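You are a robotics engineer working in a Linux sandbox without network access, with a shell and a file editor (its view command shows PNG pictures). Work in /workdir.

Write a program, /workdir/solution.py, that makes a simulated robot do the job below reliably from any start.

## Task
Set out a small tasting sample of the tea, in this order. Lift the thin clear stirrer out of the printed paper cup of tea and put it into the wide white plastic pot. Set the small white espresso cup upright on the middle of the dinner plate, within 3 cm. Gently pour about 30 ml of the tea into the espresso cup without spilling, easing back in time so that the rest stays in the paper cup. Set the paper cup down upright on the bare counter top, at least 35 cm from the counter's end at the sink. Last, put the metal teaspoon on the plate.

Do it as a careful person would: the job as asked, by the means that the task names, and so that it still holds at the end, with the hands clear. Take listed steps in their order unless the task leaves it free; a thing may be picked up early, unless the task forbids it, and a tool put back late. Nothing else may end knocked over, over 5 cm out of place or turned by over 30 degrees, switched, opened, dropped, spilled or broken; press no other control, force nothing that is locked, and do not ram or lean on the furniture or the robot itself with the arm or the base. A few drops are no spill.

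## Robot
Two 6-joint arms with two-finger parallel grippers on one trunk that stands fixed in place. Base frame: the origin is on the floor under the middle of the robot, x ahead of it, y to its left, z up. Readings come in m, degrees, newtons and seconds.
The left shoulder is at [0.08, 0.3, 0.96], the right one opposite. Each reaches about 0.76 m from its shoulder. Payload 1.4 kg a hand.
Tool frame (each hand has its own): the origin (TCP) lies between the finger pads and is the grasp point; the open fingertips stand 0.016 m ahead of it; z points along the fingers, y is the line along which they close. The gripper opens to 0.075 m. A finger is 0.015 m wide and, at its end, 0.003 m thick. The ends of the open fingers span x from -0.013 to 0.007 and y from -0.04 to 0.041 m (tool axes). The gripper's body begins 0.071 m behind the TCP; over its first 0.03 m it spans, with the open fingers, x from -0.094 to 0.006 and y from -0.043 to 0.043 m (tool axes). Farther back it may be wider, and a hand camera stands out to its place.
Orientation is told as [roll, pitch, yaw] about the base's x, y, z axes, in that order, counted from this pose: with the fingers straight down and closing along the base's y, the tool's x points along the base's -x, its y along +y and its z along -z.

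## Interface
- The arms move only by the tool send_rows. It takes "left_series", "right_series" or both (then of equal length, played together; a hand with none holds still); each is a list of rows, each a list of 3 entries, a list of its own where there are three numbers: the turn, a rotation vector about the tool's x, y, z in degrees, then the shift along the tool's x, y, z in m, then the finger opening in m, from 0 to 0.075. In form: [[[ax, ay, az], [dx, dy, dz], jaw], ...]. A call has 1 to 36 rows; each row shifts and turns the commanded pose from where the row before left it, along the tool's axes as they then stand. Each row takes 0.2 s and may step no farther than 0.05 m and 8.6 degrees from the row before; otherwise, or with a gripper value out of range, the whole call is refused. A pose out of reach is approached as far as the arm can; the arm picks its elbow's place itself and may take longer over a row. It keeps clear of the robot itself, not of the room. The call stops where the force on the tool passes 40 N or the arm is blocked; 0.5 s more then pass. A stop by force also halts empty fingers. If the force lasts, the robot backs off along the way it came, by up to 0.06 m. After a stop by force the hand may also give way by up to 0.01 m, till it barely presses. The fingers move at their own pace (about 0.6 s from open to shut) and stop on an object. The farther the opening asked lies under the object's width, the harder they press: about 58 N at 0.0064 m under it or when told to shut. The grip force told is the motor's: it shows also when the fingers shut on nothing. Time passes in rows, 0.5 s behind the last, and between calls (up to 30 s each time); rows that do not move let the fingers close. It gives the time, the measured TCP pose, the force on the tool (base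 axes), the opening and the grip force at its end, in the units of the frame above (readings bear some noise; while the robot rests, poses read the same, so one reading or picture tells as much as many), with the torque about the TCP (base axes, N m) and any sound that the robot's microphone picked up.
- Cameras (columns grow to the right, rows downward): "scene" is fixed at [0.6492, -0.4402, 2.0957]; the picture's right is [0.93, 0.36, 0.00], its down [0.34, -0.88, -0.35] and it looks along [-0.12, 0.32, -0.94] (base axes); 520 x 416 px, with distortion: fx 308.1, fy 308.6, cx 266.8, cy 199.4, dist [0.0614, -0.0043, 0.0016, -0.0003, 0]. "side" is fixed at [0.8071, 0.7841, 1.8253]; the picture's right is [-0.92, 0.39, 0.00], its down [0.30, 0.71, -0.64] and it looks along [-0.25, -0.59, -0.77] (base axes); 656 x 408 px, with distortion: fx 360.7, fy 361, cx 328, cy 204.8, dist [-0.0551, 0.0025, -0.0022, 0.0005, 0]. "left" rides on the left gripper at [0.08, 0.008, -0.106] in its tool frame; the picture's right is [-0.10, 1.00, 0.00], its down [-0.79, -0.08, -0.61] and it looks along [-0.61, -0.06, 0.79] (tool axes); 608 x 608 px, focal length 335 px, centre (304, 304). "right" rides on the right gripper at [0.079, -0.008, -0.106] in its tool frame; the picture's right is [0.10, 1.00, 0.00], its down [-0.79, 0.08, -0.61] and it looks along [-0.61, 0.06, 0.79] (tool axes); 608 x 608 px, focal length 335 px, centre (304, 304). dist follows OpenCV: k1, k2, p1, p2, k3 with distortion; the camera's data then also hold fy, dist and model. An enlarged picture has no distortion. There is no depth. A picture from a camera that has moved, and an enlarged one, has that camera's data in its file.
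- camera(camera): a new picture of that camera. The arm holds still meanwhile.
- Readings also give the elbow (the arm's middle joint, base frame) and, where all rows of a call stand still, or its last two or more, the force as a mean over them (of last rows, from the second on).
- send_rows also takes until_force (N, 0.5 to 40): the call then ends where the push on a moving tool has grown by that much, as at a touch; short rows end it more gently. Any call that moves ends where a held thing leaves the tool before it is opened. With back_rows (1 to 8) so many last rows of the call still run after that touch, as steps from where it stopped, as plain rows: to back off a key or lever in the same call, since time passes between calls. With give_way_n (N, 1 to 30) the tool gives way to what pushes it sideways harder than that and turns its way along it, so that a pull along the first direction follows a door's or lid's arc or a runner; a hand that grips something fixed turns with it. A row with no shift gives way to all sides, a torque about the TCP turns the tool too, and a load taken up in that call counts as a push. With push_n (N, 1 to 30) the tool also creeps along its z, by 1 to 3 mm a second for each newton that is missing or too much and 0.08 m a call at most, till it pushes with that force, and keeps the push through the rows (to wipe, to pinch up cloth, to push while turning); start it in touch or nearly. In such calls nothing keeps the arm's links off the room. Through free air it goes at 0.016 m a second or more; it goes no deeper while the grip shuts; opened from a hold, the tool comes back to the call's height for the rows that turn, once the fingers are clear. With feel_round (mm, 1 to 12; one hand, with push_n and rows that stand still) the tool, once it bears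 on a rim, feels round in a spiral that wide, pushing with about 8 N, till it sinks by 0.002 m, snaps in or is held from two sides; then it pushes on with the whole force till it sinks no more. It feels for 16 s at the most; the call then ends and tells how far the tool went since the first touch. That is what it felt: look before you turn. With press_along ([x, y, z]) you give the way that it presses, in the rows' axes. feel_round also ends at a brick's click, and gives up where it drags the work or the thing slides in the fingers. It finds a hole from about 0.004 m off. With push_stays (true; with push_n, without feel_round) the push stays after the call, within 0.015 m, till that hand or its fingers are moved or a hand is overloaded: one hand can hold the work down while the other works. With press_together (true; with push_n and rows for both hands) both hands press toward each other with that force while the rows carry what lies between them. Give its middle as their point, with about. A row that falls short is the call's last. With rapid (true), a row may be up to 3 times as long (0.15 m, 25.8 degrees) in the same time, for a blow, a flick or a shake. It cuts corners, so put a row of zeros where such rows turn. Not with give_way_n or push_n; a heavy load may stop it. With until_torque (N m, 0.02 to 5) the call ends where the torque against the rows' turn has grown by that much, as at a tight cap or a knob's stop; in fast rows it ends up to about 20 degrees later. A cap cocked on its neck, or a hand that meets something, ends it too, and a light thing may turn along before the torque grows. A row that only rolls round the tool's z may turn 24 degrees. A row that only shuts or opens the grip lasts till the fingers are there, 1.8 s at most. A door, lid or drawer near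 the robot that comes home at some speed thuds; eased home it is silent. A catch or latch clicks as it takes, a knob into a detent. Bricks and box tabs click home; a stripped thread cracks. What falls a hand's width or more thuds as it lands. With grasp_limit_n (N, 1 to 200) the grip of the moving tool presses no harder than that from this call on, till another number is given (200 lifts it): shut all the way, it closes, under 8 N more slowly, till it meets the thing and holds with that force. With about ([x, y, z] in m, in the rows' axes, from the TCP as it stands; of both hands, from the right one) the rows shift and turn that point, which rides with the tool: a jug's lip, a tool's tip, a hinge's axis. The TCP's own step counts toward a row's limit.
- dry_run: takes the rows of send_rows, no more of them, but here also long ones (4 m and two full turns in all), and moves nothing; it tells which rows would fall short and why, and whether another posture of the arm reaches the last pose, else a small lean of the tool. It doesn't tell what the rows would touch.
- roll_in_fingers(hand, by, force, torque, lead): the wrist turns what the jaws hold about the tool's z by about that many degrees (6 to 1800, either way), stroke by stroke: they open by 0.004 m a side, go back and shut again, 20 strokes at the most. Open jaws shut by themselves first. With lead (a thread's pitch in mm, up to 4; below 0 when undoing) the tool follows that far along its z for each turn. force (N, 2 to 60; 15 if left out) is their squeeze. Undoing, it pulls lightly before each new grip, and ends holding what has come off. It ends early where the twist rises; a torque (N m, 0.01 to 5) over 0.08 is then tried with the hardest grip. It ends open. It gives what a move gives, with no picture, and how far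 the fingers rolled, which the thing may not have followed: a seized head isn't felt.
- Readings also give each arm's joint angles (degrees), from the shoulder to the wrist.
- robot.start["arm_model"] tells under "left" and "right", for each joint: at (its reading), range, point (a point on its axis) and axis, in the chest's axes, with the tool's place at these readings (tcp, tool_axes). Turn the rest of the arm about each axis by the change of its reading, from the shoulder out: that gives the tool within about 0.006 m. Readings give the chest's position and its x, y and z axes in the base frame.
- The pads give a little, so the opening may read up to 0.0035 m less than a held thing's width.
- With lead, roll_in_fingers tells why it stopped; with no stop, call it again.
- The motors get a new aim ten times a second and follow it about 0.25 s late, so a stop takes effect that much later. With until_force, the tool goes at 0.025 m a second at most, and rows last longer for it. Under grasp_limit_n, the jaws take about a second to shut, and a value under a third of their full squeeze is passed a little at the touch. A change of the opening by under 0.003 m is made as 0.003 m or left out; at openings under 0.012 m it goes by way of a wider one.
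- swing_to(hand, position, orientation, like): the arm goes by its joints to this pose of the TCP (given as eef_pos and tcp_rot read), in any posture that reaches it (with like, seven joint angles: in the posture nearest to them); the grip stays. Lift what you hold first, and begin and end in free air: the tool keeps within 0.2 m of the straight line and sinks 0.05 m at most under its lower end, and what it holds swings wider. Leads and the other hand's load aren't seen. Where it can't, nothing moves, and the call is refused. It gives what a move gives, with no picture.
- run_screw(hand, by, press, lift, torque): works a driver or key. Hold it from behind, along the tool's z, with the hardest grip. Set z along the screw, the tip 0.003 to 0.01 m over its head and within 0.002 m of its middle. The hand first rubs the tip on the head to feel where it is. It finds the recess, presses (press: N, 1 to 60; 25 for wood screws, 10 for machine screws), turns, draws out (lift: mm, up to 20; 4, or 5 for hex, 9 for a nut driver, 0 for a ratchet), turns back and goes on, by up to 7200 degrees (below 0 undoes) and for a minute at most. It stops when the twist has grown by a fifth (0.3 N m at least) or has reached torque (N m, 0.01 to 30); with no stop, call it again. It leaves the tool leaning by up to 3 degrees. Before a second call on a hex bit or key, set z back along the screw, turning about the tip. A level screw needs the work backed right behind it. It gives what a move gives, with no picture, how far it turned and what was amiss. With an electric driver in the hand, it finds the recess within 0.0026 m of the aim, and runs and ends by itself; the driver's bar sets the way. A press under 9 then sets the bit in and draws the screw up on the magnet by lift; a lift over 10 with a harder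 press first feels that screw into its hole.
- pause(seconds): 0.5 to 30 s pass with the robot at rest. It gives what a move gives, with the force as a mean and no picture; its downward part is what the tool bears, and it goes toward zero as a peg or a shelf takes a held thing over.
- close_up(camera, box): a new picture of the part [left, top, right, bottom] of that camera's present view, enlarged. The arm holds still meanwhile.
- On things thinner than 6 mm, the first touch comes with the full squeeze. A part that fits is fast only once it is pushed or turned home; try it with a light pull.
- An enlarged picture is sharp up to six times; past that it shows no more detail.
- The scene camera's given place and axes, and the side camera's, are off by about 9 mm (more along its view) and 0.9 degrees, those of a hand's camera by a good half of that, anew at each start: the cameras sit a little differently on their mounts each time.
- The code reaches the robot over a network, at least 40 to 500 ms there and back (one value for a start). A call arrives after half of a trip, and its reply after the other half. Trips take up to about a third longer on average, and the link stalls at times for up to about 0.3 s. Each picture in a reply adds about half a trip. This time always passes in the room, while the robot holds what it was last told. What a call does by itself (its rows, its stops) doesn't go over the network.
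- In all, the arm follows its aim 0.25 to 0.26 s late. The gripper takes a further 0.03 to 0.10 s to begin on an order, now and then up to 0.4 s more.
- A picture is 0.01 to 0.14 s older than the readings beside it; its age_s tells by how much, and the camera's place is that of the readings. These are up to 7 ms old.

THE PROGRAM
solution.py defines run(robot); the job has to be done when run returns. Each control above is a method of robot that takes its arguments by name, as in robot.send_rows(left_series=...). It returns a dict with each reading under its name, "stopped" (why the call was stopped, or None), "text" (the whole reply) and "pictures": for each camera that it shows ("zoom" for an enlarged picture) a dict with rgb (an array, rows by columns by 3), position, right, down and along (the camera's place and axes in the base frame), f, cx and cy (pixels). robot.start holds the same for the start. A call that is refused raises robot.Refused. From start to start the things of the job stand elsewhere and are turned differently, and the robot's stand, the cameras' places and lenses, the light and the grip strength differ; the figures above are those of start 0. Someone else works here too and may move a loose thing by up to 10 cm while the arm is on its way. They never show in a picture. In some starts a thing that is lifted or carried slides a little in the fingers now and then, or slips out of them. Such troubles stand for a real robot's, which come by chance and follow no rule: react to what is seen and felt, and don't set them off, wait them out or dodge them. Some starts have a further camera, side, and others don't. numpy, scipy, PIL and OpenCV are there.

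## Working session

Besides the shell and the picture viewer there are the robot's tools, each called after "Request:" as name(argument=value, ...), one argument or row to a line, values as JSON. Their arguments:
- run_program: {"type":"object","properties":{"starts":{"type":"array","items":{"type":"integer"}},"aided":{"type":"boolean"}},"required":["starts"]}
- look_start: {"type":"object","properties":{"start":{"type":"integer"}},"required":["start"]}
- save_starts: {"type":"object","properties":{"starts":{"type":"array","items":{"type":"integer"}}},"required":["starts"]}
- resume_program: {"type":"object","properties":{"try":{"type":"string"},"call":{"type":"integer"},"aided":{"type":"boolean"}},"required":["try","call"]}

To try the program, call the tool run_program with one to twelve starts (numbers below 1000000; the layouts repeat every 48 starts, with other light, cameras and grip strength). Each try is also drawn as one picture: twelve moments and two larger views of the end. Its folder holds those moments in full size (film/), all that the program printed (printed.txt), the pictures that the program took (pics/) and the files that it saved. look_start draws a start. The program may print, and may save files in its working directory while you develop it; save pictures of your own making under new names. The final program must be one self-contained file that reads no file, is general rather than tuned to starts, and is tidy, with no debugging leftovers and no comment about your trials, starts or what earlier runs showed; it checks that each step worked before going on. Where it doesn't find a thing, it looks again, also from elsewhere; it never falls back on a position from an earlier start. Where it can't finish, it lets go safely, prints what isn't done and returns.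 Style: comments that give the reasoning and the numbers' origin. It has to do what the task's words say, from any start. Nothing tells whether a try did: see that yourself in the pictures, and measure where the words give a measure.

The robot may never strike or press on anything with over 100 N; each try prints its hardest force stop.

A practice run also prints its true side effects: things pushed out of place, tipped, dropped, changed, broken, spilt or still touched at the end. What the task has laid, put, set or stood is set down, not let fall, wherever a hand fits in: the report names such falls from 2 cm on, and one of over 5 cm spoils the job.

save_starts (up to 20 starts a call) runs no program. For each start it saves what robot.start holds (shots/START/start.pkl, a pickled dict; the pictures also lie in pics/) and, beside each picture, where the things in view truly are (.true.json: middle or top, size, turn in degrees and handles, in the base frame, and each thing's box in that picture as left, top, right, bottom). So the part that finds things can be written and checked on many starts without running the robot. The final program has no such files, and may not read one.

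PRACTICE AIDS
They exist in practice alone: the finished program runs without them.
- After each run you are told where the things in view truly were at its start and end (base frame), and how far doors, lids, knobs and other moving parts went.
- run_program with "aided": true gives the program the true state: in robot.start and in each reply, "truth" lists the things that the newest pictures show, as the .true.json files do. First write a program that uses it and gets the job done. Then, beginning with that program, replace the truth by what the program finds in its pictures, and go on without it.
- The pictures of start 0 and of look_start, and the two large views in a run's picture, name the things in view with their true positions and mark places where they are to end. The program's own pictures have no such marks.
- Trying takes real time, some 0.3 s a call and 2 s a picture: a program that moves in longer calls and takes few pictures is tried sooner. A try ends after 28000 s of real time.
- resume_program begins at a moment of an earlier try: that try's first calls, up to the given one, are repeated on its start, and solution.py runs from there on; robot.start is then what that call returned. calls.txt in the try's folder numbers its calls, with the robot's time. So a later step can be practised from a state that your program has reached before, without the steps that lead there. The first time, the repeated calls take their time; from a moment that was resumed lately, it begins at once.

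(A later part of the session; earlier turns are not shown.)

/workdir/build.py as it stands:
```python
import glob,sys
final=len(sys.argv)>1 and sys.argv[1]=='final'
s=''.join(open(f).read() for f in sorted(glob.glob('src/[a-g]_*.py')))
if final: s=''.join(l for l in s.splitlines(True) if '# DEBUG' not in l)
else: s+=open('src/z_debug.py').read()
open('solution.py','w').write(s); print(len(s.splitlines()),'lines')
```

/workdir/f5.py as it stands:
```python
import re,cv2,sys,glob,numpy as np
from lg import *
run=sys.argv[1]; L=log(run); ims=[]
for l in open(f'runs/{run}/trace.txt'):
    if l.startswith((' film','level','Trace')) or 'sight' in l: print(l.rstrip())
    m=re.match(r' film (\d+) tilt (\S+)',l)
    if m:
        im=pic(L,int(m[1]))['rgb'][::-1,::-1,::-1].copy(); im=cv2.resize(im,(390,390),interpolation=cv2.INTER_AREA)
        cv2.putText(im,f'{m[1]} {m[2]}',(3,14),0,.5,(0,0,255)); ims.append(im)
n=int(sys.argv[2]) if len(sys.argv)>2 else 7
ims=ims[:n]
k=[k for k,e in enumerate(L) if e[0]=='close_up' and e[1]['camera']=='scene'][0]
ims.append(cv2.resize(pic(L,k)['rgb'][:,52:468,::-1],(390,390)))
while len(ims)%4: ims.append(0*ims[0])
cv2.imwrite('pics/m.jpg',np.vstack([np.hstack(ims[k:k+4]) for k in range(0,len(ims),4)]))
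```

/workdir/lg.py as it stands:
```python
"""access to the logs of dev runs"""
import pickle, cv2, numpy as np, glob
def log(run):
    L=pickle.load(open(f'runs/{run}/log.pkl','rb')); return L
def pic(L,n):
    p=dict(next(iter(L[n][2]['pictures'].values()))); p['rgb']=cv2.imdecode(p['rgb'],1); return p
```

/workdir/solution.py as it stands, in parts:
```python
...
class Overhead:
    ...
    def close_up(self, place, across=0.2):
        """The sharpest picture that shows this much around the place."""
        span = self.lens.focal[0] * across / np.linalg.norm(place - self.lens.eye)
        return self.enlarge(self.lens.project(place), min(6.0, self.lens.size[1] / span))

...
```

Request:
resume_program(
  try="011_start7",
  call=97,
)

```text
start 7: the program ran to its end; ended at 170 s after 23 calls; force stops 0; side effects: paper cup is still touched; picture: runs/015_start7/film.png
truly, at the start (base frame, m): drink stirrer middle [0.559, -0.405, 0.907], turned -92.0 degrees; deli pot middle [0.637, -0.561, 0.881], turned 175.0 degrees; espresso cup middle [0.429, -0.218, 0.878], turned -169.0 degrees; dinner plate middle [0.637, -0.156, 0.862], turned 0.0 degrees; paper cup middle [0.55, -0.398, 0.894], turned -90.0 degrees; teaspoon middle [0.368, -0.428, 0.857], turned 7.0 degrees; ham pack middle [0.43, 0.25, 0.855], turned -90.0 degrees; mince portion middle [0.66, 0.37, 0.889], turned 56.0 degrees; cooled counter defrost button middle [0.322, -0.441, 0.678], slid to -0.0 (shut 0.0, open 0.004); cooled counter standby button middle [0.322, -0.441, 0.663], slid to -0.0 (shut 0.0, open 0.004); mince portion middle [0.66, 0.47, 0.889], turned 67.0 degrees; prep board middle [0.71, 0.47, 0.859], turned -88.0 degrees; mince portion middle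 [0.66, 0.57, 0.889], turned -174.0 degrees; mince portion middle [0.76, 0.47, 0.889], turned -101.0 degrees; deep steel pan middle [0.592, -0.818, 0.94], turned -1.0 degrees
truly, at the end (base frame, m): drink stirrer middle [0.65, -0.555, 0.891], turned -41.0 degrees; deli pot middle [0.637, -0.562, 0.881], turned 175.0 degrees; espresso cup middle [0.627, -0.159, 0.883], turned -169.0 degrees; dinner plate middle [0.637, -0.156, 0.862], turned -1.0 degrees; paper cup middle [0.623, -0.34, 0.928], turned -62.0 degrees; teaspoon middle [0.368, -0.428, 0.857], turned 7.0 degrees; tea box middle [0.882, -0.424, 0.883], turned -96.0 degrees; water bottle middle [0.985, -0.549, 0.958], turned -115.0 degrees; bottle cap middle [0.985, -0.549, 1.063], turned -115.0 degrees
truly, parts that move: cooled counter defrost button slides from 0 (shut) to 4 (open) mm: -0 at the start, -0 to -0 on the way, -0 at the end; cooled counter standby button slides from 0 (shut) to 4 (open) mm: -0 at the start, -0 to -0 on the way, -0 at the end; burger press ram slides from 0 (shut) to 97 (open) mm: -0 at the start, -0 to -0 on the way, -0 at the end; burger press lever turns from 0 (shut) to 92 (open) degrees: -0 at the start, -0 to -0 on the way, -0 at the end
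```

```bash
cd /workdir && python f5.py 015_start7 11
```

```text
  1 sight dinner plate 0.57 offset [-4.1 -1.3  0.6] twist [-3.4  0.3 -3. ]
 film 2 tilt 60.7 lip along 0.0114 side 0.0005 high 0.0360 clear 0.0190
 film 4 tilt 55.1 lip along 0.0137 side 0.0016 high 0.0300 clear 0.0067
 film 6 tilt 48.1 lip along 0.0136 side 0.0015 high 0.0381 clear 0.0075
 film 7 tilt 48.1 lip along 0.0136 side 0.0015 high 0.0381 clear 0.0075
 film 8 tilt 48.1 lip along 0.0136 side 0.0015 high 0.0381 clear 0.0075
 film 10 tilt 39.0 lip along 0.0035 side 0.0011 high 0.0417 clear 0.0089
 film 11 tilt 39.0 lip along 0.0035 side 0.0011 high 0.0417 clear 0.0089
 film 13 tilt 26.1 lip along -0.0161 side 0.0006 high 0.0458 clear 0.0236
 film 14 tilt 26.1 lip along -0.0161 side 0.0006 high 0.0458 clear 0.0236
 film 16 tilt 2.0 lip along -0.0531 side 0.0000 high 0.0557 clear 0.1916
 film 17 tilt 2.0 lip along -0.0531 side 0.0000 high 0.0557 clear 0.1916
level 17.7786710640644
```

View /workdir/pics/m.jpg

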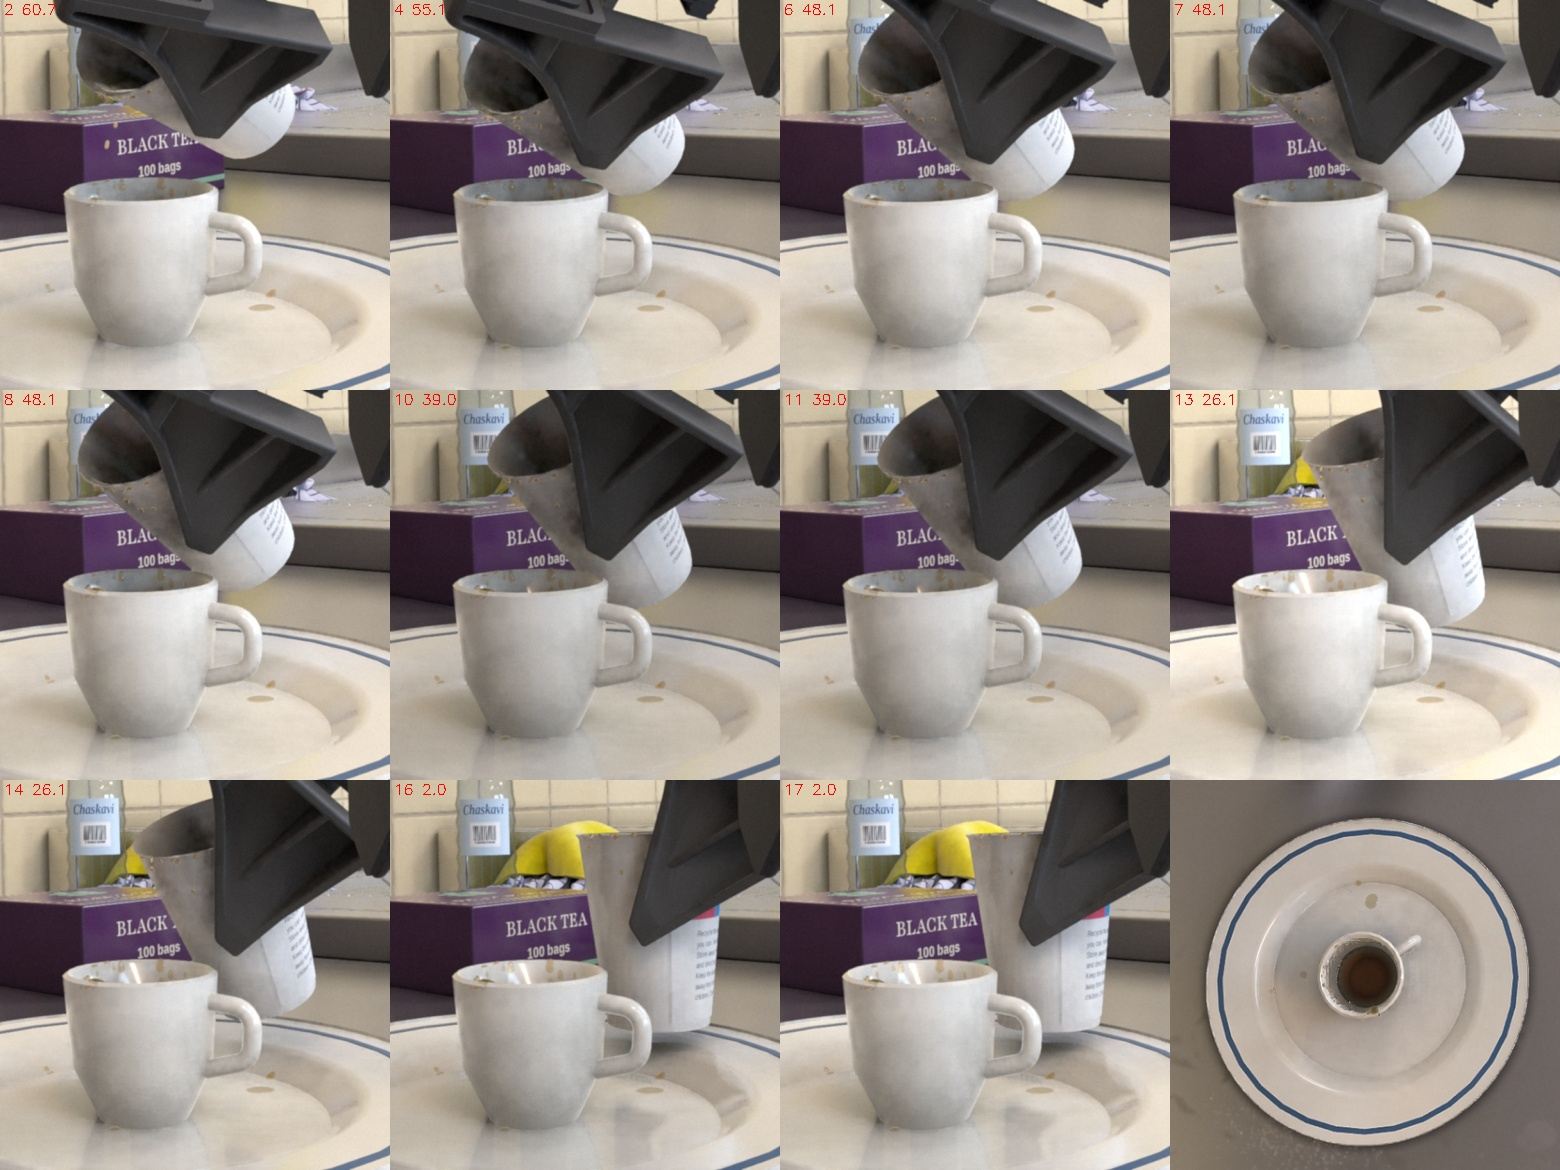

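```bash
cd /workdir && sed -n '97,102p' runs/011_start7/calls.txt; python - <<'EOF'
from lg import *
L=log('011_start7'); box=L[100][1]['box']
open('/workdir/solution.py','w').write(f'''import cv2
def run(robot):
    r = robot.close_up(camera='scene', box={box}); cv2.imwrite('r.jpg', r['pictures']['zoom']['rgb'][:, :, ::-1])
''')
EOF
```

```text
97 142.8 s pause
98 145.2 s send_rows
99 149.0 s send_rows
100 151.4 s send_rows
101 151.6 s close_up
102 151.8 s close_up
```

Request:
resume_program(
  try="011_start7",
  call=100,
)

```text
start 7: the program ran to its end; ended at 152 s after 1 calls; force stops 0; side effects: paper cup is still touched; picture: runs/016_start7/film.png
truly, at the start (base frame, m): drink stirrer middle [0.559, -0.405, 0.907], turned -92.0 degrees; deli pot middle [0.637, -0.561, 0.881], turned 175.0 degrees; espresso cup middle [0.429, -0.218, 0.878], turned -169.0 degrees; dinner plate middle [0.637, -0.156, 0.862], turned 0.0 degrees; paper cup middle [0.55, -0.398, 0.894], turned -90.0 degrees; teaspoon middle [0.368, -0.428, 0.857], turned 7.0 degrees; ham pack middle [0.43, 0.25, 0.855], turned -90.0 degrees; mince portion middle [0.66, 0.37, 0.889], turned 56.0 degrees; cooled counter defrost button middle [0.322, -0.441, 0.678], slid to -0.0 (shut 0.0, open 0.004); cooled counter standby button middle [0.322, -0.441, 0.663], slid to -0.0 (shut 0.0, open 0.004); mince portion middle [0.66, 0.47, 0.889], turned 67.0 degrees; prep board middle [0.71, 0.47, 0.859], turned -88.0 degrees; mince portion middle [0.66, 0.57, 0.889], turned -174.0 degrees; mince portion middle [0.76, 0.47, 0.889], turned -101.0 degrees; deep steel pan middle [0.592, -0.818, 0.94], turned -1.0 degrees
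truly, at the end (base frame, m): drink stirrer middle [0.65, -0.555, 0.891], turned -41.0 degrees; deli pot middle [0.637, -0.562, 0.881], turned 175.0 degrees; espresso cup middle [0.627, -0.159, 0.883], turned -169.0 degrees; dinner plate middle [0.637, -0.156, 0.862], turned -1.0 degrees; paper cup middle [0.628, -0.339, 0.931], turned -59.0 degrees; teaspoon middle [0.368, -0.428, 0.857], turned 7.0 degrees; tea box middle [0.882, -0.424, 0.883], turned -96.0 degrees; water bottle middle [0.985, -0.549, 0.958], turned -115.0 degrees; bottle cap middle [0.985, -0.549, 1.063], turned -115.0 degrees
truly, parts that move: cooled counter defrost button slides from 0 (shut) to 4 (open) mm: -0 at the start, -0 to -0 on the way, -0 at the end; cooled counter standby button slides from 0 (shut) to 4 (open) mm: -0 at the start, -0 to -0 on the way, -0 at the end; burger press ram slides from 0 (shut) to 97 (open) mm: -0 at the start, -0 to -0 on the way, -0 at the end; burger press lever turns from 0 (shut) to 92 (open) degrees: -0 at the start, -0 to -0 on the way, -0 at the end
```

View /workdir/runs/016_start7/r.jpg

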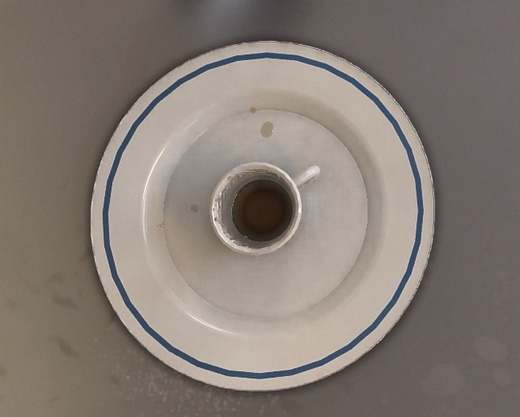

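```bash
cd /workdir && python build.py && wc -l src/*.py solution.py && cat src/f_job.py
```

```text
1801 lines
   259 src/a_vision.py
   222 src/b_things.py
   359 src/c_arm.py
   206 src/d_survey.py
   288 src/e_plan.py
   401 src/f_job.py
    42 src/p2.py
    96 src/p3.py
    48 src/p4.py
    32 src/p5.py
    60 src/probe_base.py
     1 src/truthtab.py
    66 src/z_debug.py
  1801 solution.py
  3881 total


# ---------------------------------------------------------------------------- the job
SAMPLE = 30.0     # millilitres
FAR_DOUBT = 0.018   # how far an arm's error changes on a long way; on a short one it is a few millimetres
RISE = 0.04       # things travel this high: over the plate's 24 mm border, and no higher

Stage = namedtuple("Stage", "way command grip")   # of the pour, at its deepest tilt


class Job(Cell):
    """The steps. Each has a test on the map; the first step whose test fails is the next to be
    done, and the map is renewed after every attempt. So a slip or a moved thing just leads to
    another attempt from the state that is then seen."""

    def __init__(self, robot):
        super().__init__(robot)
        self.tea = None          # millilitres in all,
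        self.sample = 0.0        # and of them in the espresso cup
        self.unread = False      # whether tea may have flowed since that was read
        self.last_stage = None   # of the pour, while the paper cup stays in the same hand
        self.steps = [
            ("put the stirrer into the pot", lambda: self.stirrer.vessel is self.pot, self.move_stirrer),
            ("set the espresso cup on the plate", lambda: self.on_plate(self.espresso, 0.02), self.move_espresso),
            ("pour the sample", lambda: self.sample > SAMPLE - 4, self.pour),
            ("set the paper cup down", self.cup_is_away, self.move_cup),
            ("put the teaspoon on the plate", lambda: self.on_plate(self.spoon, 0.09), self.move_spoon)]

    def on_plate(self, thing, within):
        return (thing.seen and self.plate.seen and not self.holder(thing)
                and np.linalg.norm((thing.place - self.plate.place)[:2]) < within)

    def cup_is_away(self):
        return (self.cup.seen and not self.holder(self.cup) and not self.on_plate(self.cup, 0.14)
                and self.cup.place[1] - self.cup.radius > self.end + 0.35)

    def undone(self):
        return [(name, action) for name, done, action in self.steps if not done()]

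    def work(self):
        self.first_survey()
        attempts = {}
        while self.undone():
            name, action = self.undone()[0]
            attempts[name] = attempts.get(name, 0) + 1
            if attempts[name] > 5:
                raise Trouble(f"five attempts to {name} have failed")
            self.stage = name  # DEBUG
            try:
                action()
            except Trouble as trouble:
                print(f"While trying to {name}: {trouble}.")
                self.recover()
            self.survey()

    # -- keeping the map

    def stand_clear(self):
        for arm in self.arms:
            if arm.load is None:
                self.rest(arm)

    def first_survey(self):
        self.stand_clear()
        self.locate([self.plate])
        self.need(self.plate)
        self.front, self.end = counter_edges(self.overhead.chart(), self.plate)
        self.survey()
        self.calibrate(self.arms[0])

    def survey(self):
        """Clears the scene camera's view and looks at everything; with a load in hand, only at where it is to go."""
        loaded = next((arm for arm in self.arms if arm.load is not None), None)
        self.stand_clear()
        if loaded is not None:
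            goals = {self.stirrer: [self.pot], self.espresso: [self.plate]}.get(loaded.load, [self.plate, self.espresso])
            self.step_aside(loaded, goals[0], 0.03)
            self.locate(goals, thorough=False)
            if not all(goal.seen for goal in goals):
                self.park_load()
                return self.survey()
        else:
            self.locate([self.plate, self.pot, self.cup, self.espresso, self.spoon])
            chart = self.overhead.chart()
            room = bare_room(chart, self.front, self.end)
            self.bare = np.dstack([chart.ground[..., :2], room])[::8, ::8].reshape(-1, 3)
            self.find_stirrer()
        if self.unread and self.espresso.seen:
            self.sample, self.unread = self.contents(self.espresso), False
        self.note("map", None, None, None, None, None, None)  # DEBUG

    def contents(self, vessel):
        """Millilitres of tea in a standing vessel. A view from aslant tells the level best; the
        scene camera's from above also shows a little tea on the floor."""
        for seen in filter(None, (self.look_into(vessel), vessel)):
            level = tea_level(seen.view, seen)
            self.note("level", None, seen.view, level and placed(circle(seen.inside(level), level, 60), rigid(place=seen.place)), seen, (level or 0, level and vessel.holds(level) or 0, seen is vessel), None)  # DEBUG
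            if level and seen is not vessel: self.note("overhead level", None, None, None, None, vessel.holds(tea_level(vessel.view, vessel) or 0.003), None)  # DEBUG
            if level:
                return vessel.holds(level)
        return 0.0

    def find_stirrer(self):
        self.stirrer.pose, self.stirrer.vessel, best = None, None, 6.0
        for vessel in [v for v in (self.cup, self.pot) if v.seen]:
            pose, match = leaning_stirrer(vessel.view, vessel)
            self.note("stirrer", None, vessel.view, (carry(pose, self.stirrer.hull), None), vessel, match, pose)  # DEBUG
            if match > best:
                self.stirrer.pose, self.stirrer.vessel, best = pose, vessel, match
        self.stirrer.seen = self.stirrer.pose is not None

    @staticmethod
    def need(*things):
        for thing in things:
            if not thing.seen:
                raise Trouble(f"the {thing.name} is nowhere to be seen")

    def aim(self, arm, thing, *neighbours, doubt=0.008):
        """Looks through the hand: at the grip, at the thing that the hand is to meet, and at what stands next to it."""
        view = arm.picture()
        if isinstance(arm.load, Vessel):
            arm.check_grip(view)
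        if thing is not None and not arm.sight(view, thing, self.landmarks(), doubt):
            raise Trouble(f"the {thing.name} is no longer where it was")
        for other in neighbours:
            if arm.misses(view, other, self.landmarks()):
                raise Trouble(f"the {other.name} is no longer where it was")

    # -- taking and setting down

    def take(self, thing, arm, grasp, grip, rise):
        """Looks from above, from close by and from the grasp itself, for the thing may be moved meanwhile."""
        if arm is None:
            raise Trouble(f"neither arm can reach the {thing.name} and take it on")
        landmark = thing.vessel if thing is self.stirrer else thing
        self.calibrate(arm)
        arm.jaw, ready = thing.opening, backed(grasp, *thing.approach)
        self.travel(arm, self.vantage(arm, ready, 0.04, 0.03 if thing is self.stirrer else 0.06))
        self.aim(arm, landmark, doubt=FAR_DOUBT)
        arm.slide(ready)
        arm.exit = thing.approach
        if thing is self.spoon:   # from so close its reflections may drown its edges; the first look then has to do
            arm.sight(arm.picture(), thing, self.landmarks(), 0.005)
            arm.settle(ready, 0.004, 2)
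            arm.touch_down(grasp)
        else:
            self.aim(arm, landmark)
            arm.settle(ready, 0.005, 1)
            arm.slide(grasp, 0.06)
            self.aim(arm, landmark)
            arm.settle(grasp, 0.0025, 2)
        arm.set_jaw(thing.shut, grasp_limit_n=thing.squeeze)
        # The thing stays as it stood, but for being centred between the pads.
        arm.load, arm.grip = thing, np.linalg.inv(arm.pose) @ grasp @ grip
        arm.grip[1, 3] = grip[1, 3]
        if not arm.holding():
            raise Trouble(f"the fingers have missed the {thing.name}")
        arm.slide(shifted(arm.pose, rise * UP), 0.06)
        arm.exit = None
        if isinstance(thing, Vessel):
            self.aim(arm, None)

    def put(self, arm, poses, costs, rise, landmark=None, *neighbours):
        """Sets the load down at the best of the poses, feeling for the surface, and lets go."""
        thing = arm.load

        def best_tool():
            cost = self.placing(thing, poses, costs, rise)(arm, arm.grip[None])[:, 0]
            if not np.isfinite(cost).any():
                raise Trouble(f"the {thing.name} cannot be set down as it is held")
            return poses[cost.argmin()] @ np.linalg.inv(arm.grip)

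        if landmark is not None:
            self.travel(arm, self.vantage(arm, best_tool(), 0.12 if thing is self.stirrer else 0.07, rise + 0.01))
            self.aim(arm, landmark, *neighbours, doubt=FAR_DOUBT)
        self.travel(arm, shifted(best_tool(), rise * UP))
        if thing is not self.stirrer:   # from over the pot, the camera looks past it
            self.aim(arm, landmark, *neighbours)
        tool = best_tool()
        arm.settle(shifted(tool, rise * UP), 0.005, 2)
        if thing is self.stirrer:   # too light to be felt
            arm.slide(tool, 0.06)
            arm.settle(tool, 0.003, 2)
        else:
            arm.touch_down(tool)
        held = arm.pose @ arm.grip
        thing.pose = held if thing is self.stirrer else rigid(about(2, bearing(held[:3, 0])), held[:3, 3])
        arm.exit = thing.approach
        self.release(arm)

    def release(self, arm):
        if arm.load is not None:
            opening, arm.load, arm.grip = arm.load.parting, None, None
            arm.set_jaw(opening)
        if arm.exit:
            way, arm.exit = arm.exit, None
            arm.slide(backed(arm.pose, *way), 0.06)

    def recover(self):
        """After trouble, a hand keeps a load that it still feels; an empty one opens and backs out."""
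        for arm in self.arms:
            if arm.load is None or not arm.holding():
                self.release(arm)
            else:
                arm.exit = None
                arm.slide(shifted(arm.pose, 0.03 * UP), 0.05)

    def park_load(self, keep=None):
        """Sets down on bare counter whatever a hand holds, other than `keep`."""
        for arm in [arm for arm in self.arms if arm.load not in (None, keep)]:
            if arm.load is self.stirrer:
                self.put(arm, *self.stirrer_poses(), self.pot.height + 0.012)
            elif arm.load is self.cup:
                self.put(arm, *self.cup_poses(arm), RISE)
            else:
                spots, crowded = self.bare_spots(0.06)
                k, angle = combinations(np.arange(0, len(spots), 3), np.arange(0, 360, 20))
                self.put(arm, rigid(about(2, angle), spots[k.astype(int)]), crowded[k.astype(int)], RISE)

    def move(self, thing, poses, costs, *landmarks):
        """Takes a thing from the counter to one of the poses. Where no one grasp suits both ends,
        it is set down halfway, to be taken anew in the next attempt."""
        self.need(thing, *landmarks)
        self.park_load(keep=thing)
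        weigh, arm = self.placing(thing, poses, costs, RISE), self.holder(thing)
        if arm is None:
            cost, *plan = self.best_grasp(thing, weigh, RISE)
            if cost > 2.5:
                halfway = self.stopovers(thing, weigh, RISE)
                if len(halfway[0]):
                    detour, *first_leg = self.best_grasp(thing, self.placing(thing, *halfway, RISE), RISE)
                    if detour < cost + 0.5:
                        plan, (poses, costs), landmarks = first_leg, halfway, ()
            self.note("plan", plan[0], None, None, thing, cost, plan[1])  # DEBUG
            self.take(thing, *plan, RISE)
        elif not np.isfinite(weigh(arm, arm.grip[None])).any():
            self.park_load()
            return
        self.put(self.holder(thing), poses, costs, RISE, *landmarks)

    # -- the five steps

    def stirrer_poses(self):
        """Its foot 4 mm over the pot's floor and off to one side, slanting, so that it has little way to the rim."""
        lean, slant, spin = combinations(np.arange(0, 360, 15), [25, 35, 45], np.arange(-120, 121, 15))
        foot = self.pot.place + (self.pot.floor + 0.004) * UP - 0.018 * heading(lean)
        return rigid(about(2, lean) @ about(1, slant) @ about(2, spin), foot), (45 - slant) / 80

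    def move_stirrer(self):
        self.need(self.pot, self.stirrer)
        self.park_load(keep=self.stirrer)
        poses, over_pot = self.stirrer_poses(), self.pot.height + 0.012
        if not self.holder(self.stirrer):
            over_cup = self.cup.height + 0.012
            cost, *plan = self.best_grasp(self.stirrer, self.placing(self.stirrer, *poses, over_pot), over_cup)
            self.note("plan", plan[0], None, None, self.stirrer, cost, plan[1])  # DEBUG
            self.take(self.stirrer, *plan, over_cup)
        self.put(self.holder(self.stirrer), *poses, over_pot, self.pot)

    def move_espresso(self):
        """To the plate's middle, or at full stretch up to 12 mm short of it."""
        angle, short = combinations(np.arange(0, 360, 6), [0, 0.006, 0.012])
        toward_robot = unit(self.plate.place * [-1, 0, 0])
        places = self.plate.place + self.plate.floor * UP + short[:, None] * toward_robot
        self.move(self.espresso, rigid(about(2, angle), places), 40 * short, self.plate)

    def pouring(self, tilt, toward, lip):
        """The paper cup's pose when tilted that way, over the point of its rim that lies `lip` degrees from its x.

        A brisk stream falls straight, but a thin one clings to the wall and drops off up to 25 mm
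        behind the lip. So from 45 degrees on the lip is 13 mm past the espresso cup's axis, and
        just so high that the wall clears the near rim by 20 mm, of which the arm's sag takes up
        to 8. Upright, the cup waits beside it at travelling height.
        """
        cup, tilt = self.cup, np.asarray(tilt, float)
        taper = np.degrees(np.arctan2(*(cup.profile[1] - cup.profile[0])))
        drop = (self.espresso.radius + 0.013) / np.tan(np.radians(np.maximum(tilt, 45) + taper))
        low, waiting = self.espresso.height + 0.02 + drop, np.clip(1 - tilt / 45, 0, 1)
        height, past = low + waiting * (RISE + cup.height - self.plate.floor - low), 0.013 - 0.067 * waiting
        axes = about(2, toward) @ about(1, tilt) @ about(2, -lip)
        spout = self.espresso.place + height[..., None] * UP + past[..., None] * heading(toward)
        return rigid(axes, spout - (axes @ (cup.radius * heading(lip) + cup.height * UP)[..., None])[..., 0])

    def pour(self):
        """One stage of the pour: tilts to an angle, waits till the flow has died down and eases back.

        A degree is worth 4 ml, and the tilt is known to 3 degrees only. So the first stage aims
        short, the survey reads what it gave, and the next goes on from the same angle of the hand.
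        """
        cup = self.cup
        self.need(self.plate, self.espresso, cup)
        self.park_load(keep=cup)
        if not self.holder(cup):
            # Unseen, take it for well filled: then the stages can only fall short.
            self.tea, self.last_stage = (self.contents(cup) or cup.holds(0.7 * cup.height)) + self.sample, None

        def tilt_for(sample):
            return cup.tilt_that_leaves(max(self.tea - sample, 5))

        onset, final = tilt_for(self.sample), tilt_for(SAMPLE)
        # The stream misses the lower finger by 20 mm at 65 degrees from straight ahead; nearer
        # the front needs steeper fingers, which reach less far.
        toward, lip = combinations(np.arange(0, 360, 7.5), np.outer([1, -1], [55, 60, 65, 70, 75, 80]).ravel())
        poses = self.pouring(np.array([0, onset / 2, onset - 7, final + 2]), toward[:, None], lip[:, None])

        def weigh(arm, grips):
            tools = poses[:, None] @ np.linalg.inv(grips)[:, None]
            return self.strain(arm, tools, cup.shut, cup, grips[:, None], cup) + ((np.abs(lip[:, None]) - 55) / 28) ** 2

        if not self.holder(cup):
            cost, *plan = self.best_grasp(cup, weigh, RISE)
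            self.note("plan", plan[0], None, None, cup, cost, plan[1])  # DEBUG
            self.take(cup, *plan, RISE)
        arm = self.holder(cup)
        cost = weigh(arm, arm.grip[None])[:, 0]
        if not np.isfinite(cost).any():
            self.park_load()
            raise Trouble("the paper cup cannot be tilted as it is held")
        if self.last_stage and not np.isfinite(cost[self.last_stage.way]):
            self.last_stage = None
        way = self.last_stage.way if self.last_stage else cost.argmin()

        def tools(*tilts):
            return self.pouring(tilts, toward[way], lip[way]) @ np.linalg.inv(arm.grip)

        def tip(to, spin):
            tilts = np.linspace(tilt_of(arm.pose @ arm.grip), to, 6)[1:]
            arm.go(np.concatenate([arm.pose[None], tools(*tilts)]), 0.08, spin)

        self.note("pour", arm, None, None, cup, (self.tea, onset, final, toward[way], lip[way], cost.min()), None)  # DEBUG
        self.travel(arm, tools(0)[0])
        self.aim(arm, self.plate, self.espresso, doubt=FAR_DOUBT)
        try:
            tip(onset - 7, 14)
            self.aim(arm, self.plate, self.espresso)
            error, wanted = 0.0, SAMPLE - 0.45 * (SAMPLE - self.sample)
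            if self.last_stage and turn_between(self.last_stage.grip, arm.grip) < 3:   # else the cup has slid
                error = tilt_of(arm.from_readings(self.last_stage.command) @ arm.grip) - onset
                wanted = SAMPLE if self.sample > 3 else wanted   # with no flow yet, the error may be larger still
            self.unread = True
            tip(tilt_for(wanted) + error, 5)
            self.last_stage = Stage(way, arm.command, arm.grip)
            self.note("tilt", arm, None, None, cup, (wanted, error, tilt_for(wanted) + error, tilt_of(arm.pose @ arm.grip)), None)  # DEBUG
            self.call("pause", seconds=2.5)
        finally:
            if arm.holding():
                tip(min(tilt_of(arm.pose @ arm.grip), onset - 10), 10)
                tip(0, 18)

    def cup_poses(self, arm):
        """On bare counter with its whole rim 40 cm from the end, out of the way of the spoon's trip."""
        spots, crowded = self.bare_spots(0.045)
        far = spots[:, 1] - self.cup.radius > self.end + 0.39
        spots, costs = spots[far], crowded[far] + np.linalg.norm(spots[far] - arm.pose[:3, 3], axis=1)
        lane = self.plate.place - np.arange(0.1, 0.35, 0.05)[:, None] * heading(arm.azimuth_of(self.plate.place))
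        lane = np.vstack([lane] + [self.spoon.place] * self.spoon.seen)
        costs += 8 * np.maximum(0.16 - np.linalg.norm(spots[:, None] - lane, axis=-1).min(1), 0)
        k, aside = combinations(np.arange(len(spots)), [-25, 0, 25])
        k = k.astype(int)
        return rigid(about(2, arm.azimuth_of(spots[k]) + aside), spots[k]), costs[k]

    def move_cup(self):
        self.need(self.cup)
        self.park_load(keep=self.cup)
        if not self.holder(self.cup):
            def weigh(arm, grips):
                return self.placing(self.cup, *self.cup_poses(arm), RISE)(arm, grips)

            self.take(self.cup, *self.best_grasp(self.cup, weigh, RISE)[1:], RISE)
        self.park_load()

    def move_spoon(self):
        """Beside the espresso cup, wholly inside the plate's edge, with its ends on the slope of the border."""
        angle, beside, along = combinations(np.arange(0, 360, 7.5), [-0.07, -0.062, -0.055, 0.055, 0.062, 0.07],
                                            [-0.028, -0.014, 0, 0.014, 0.028])
        poses = rigid(about(2, angle), self.plate.place + beside[:, None] * heading(angle + 90) + along[:, None] * heading(angle))
        hulls = carry(poses, self.spoon.hull)
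        poses = shifted(poses, (self.plate.surface(hulls) - hulls[..., 2]).max(1)[:, None] * UP)
        out = np.linalg.norm((hulls - self.plate.place)[..., :2], axis=-1).max(1)
        posts = np.array(self.espresso.posts())
        gap = (np.linalg.norm(hulls[:, :, None, :2] - posts[:, :2], axis=-1) - posts[:, 2]).min((1, 2))
        fits = (gap > 0.008) & (out < self.plate.radius - 0.005)
        costs = np.exp(-gap / 0.008) + 15 * (out - 0.09)
        self.move(self.spoon, poses[fits], costs[fits], self.plate, self.espresso)


def run(robot):
    job = Job(robot)
    try:
        job.work()
    except (Trouble, robot.Refused) as trouble:
        print(f"Giving up: {trouble}.")
        for wind_up in (job.recover, job.park_load, job.stand_clear):
            try:
                wind_up()
            except (Trouble, robot.Refused) as trouble:
                print(f"While letting go: {trouble}.")
    for name, _ in job.undone():
        print(f"Not done: {name}.")
    if not job.undone():
        print(f"All done; the sample reads {job.sample:.0f} ml.")
```

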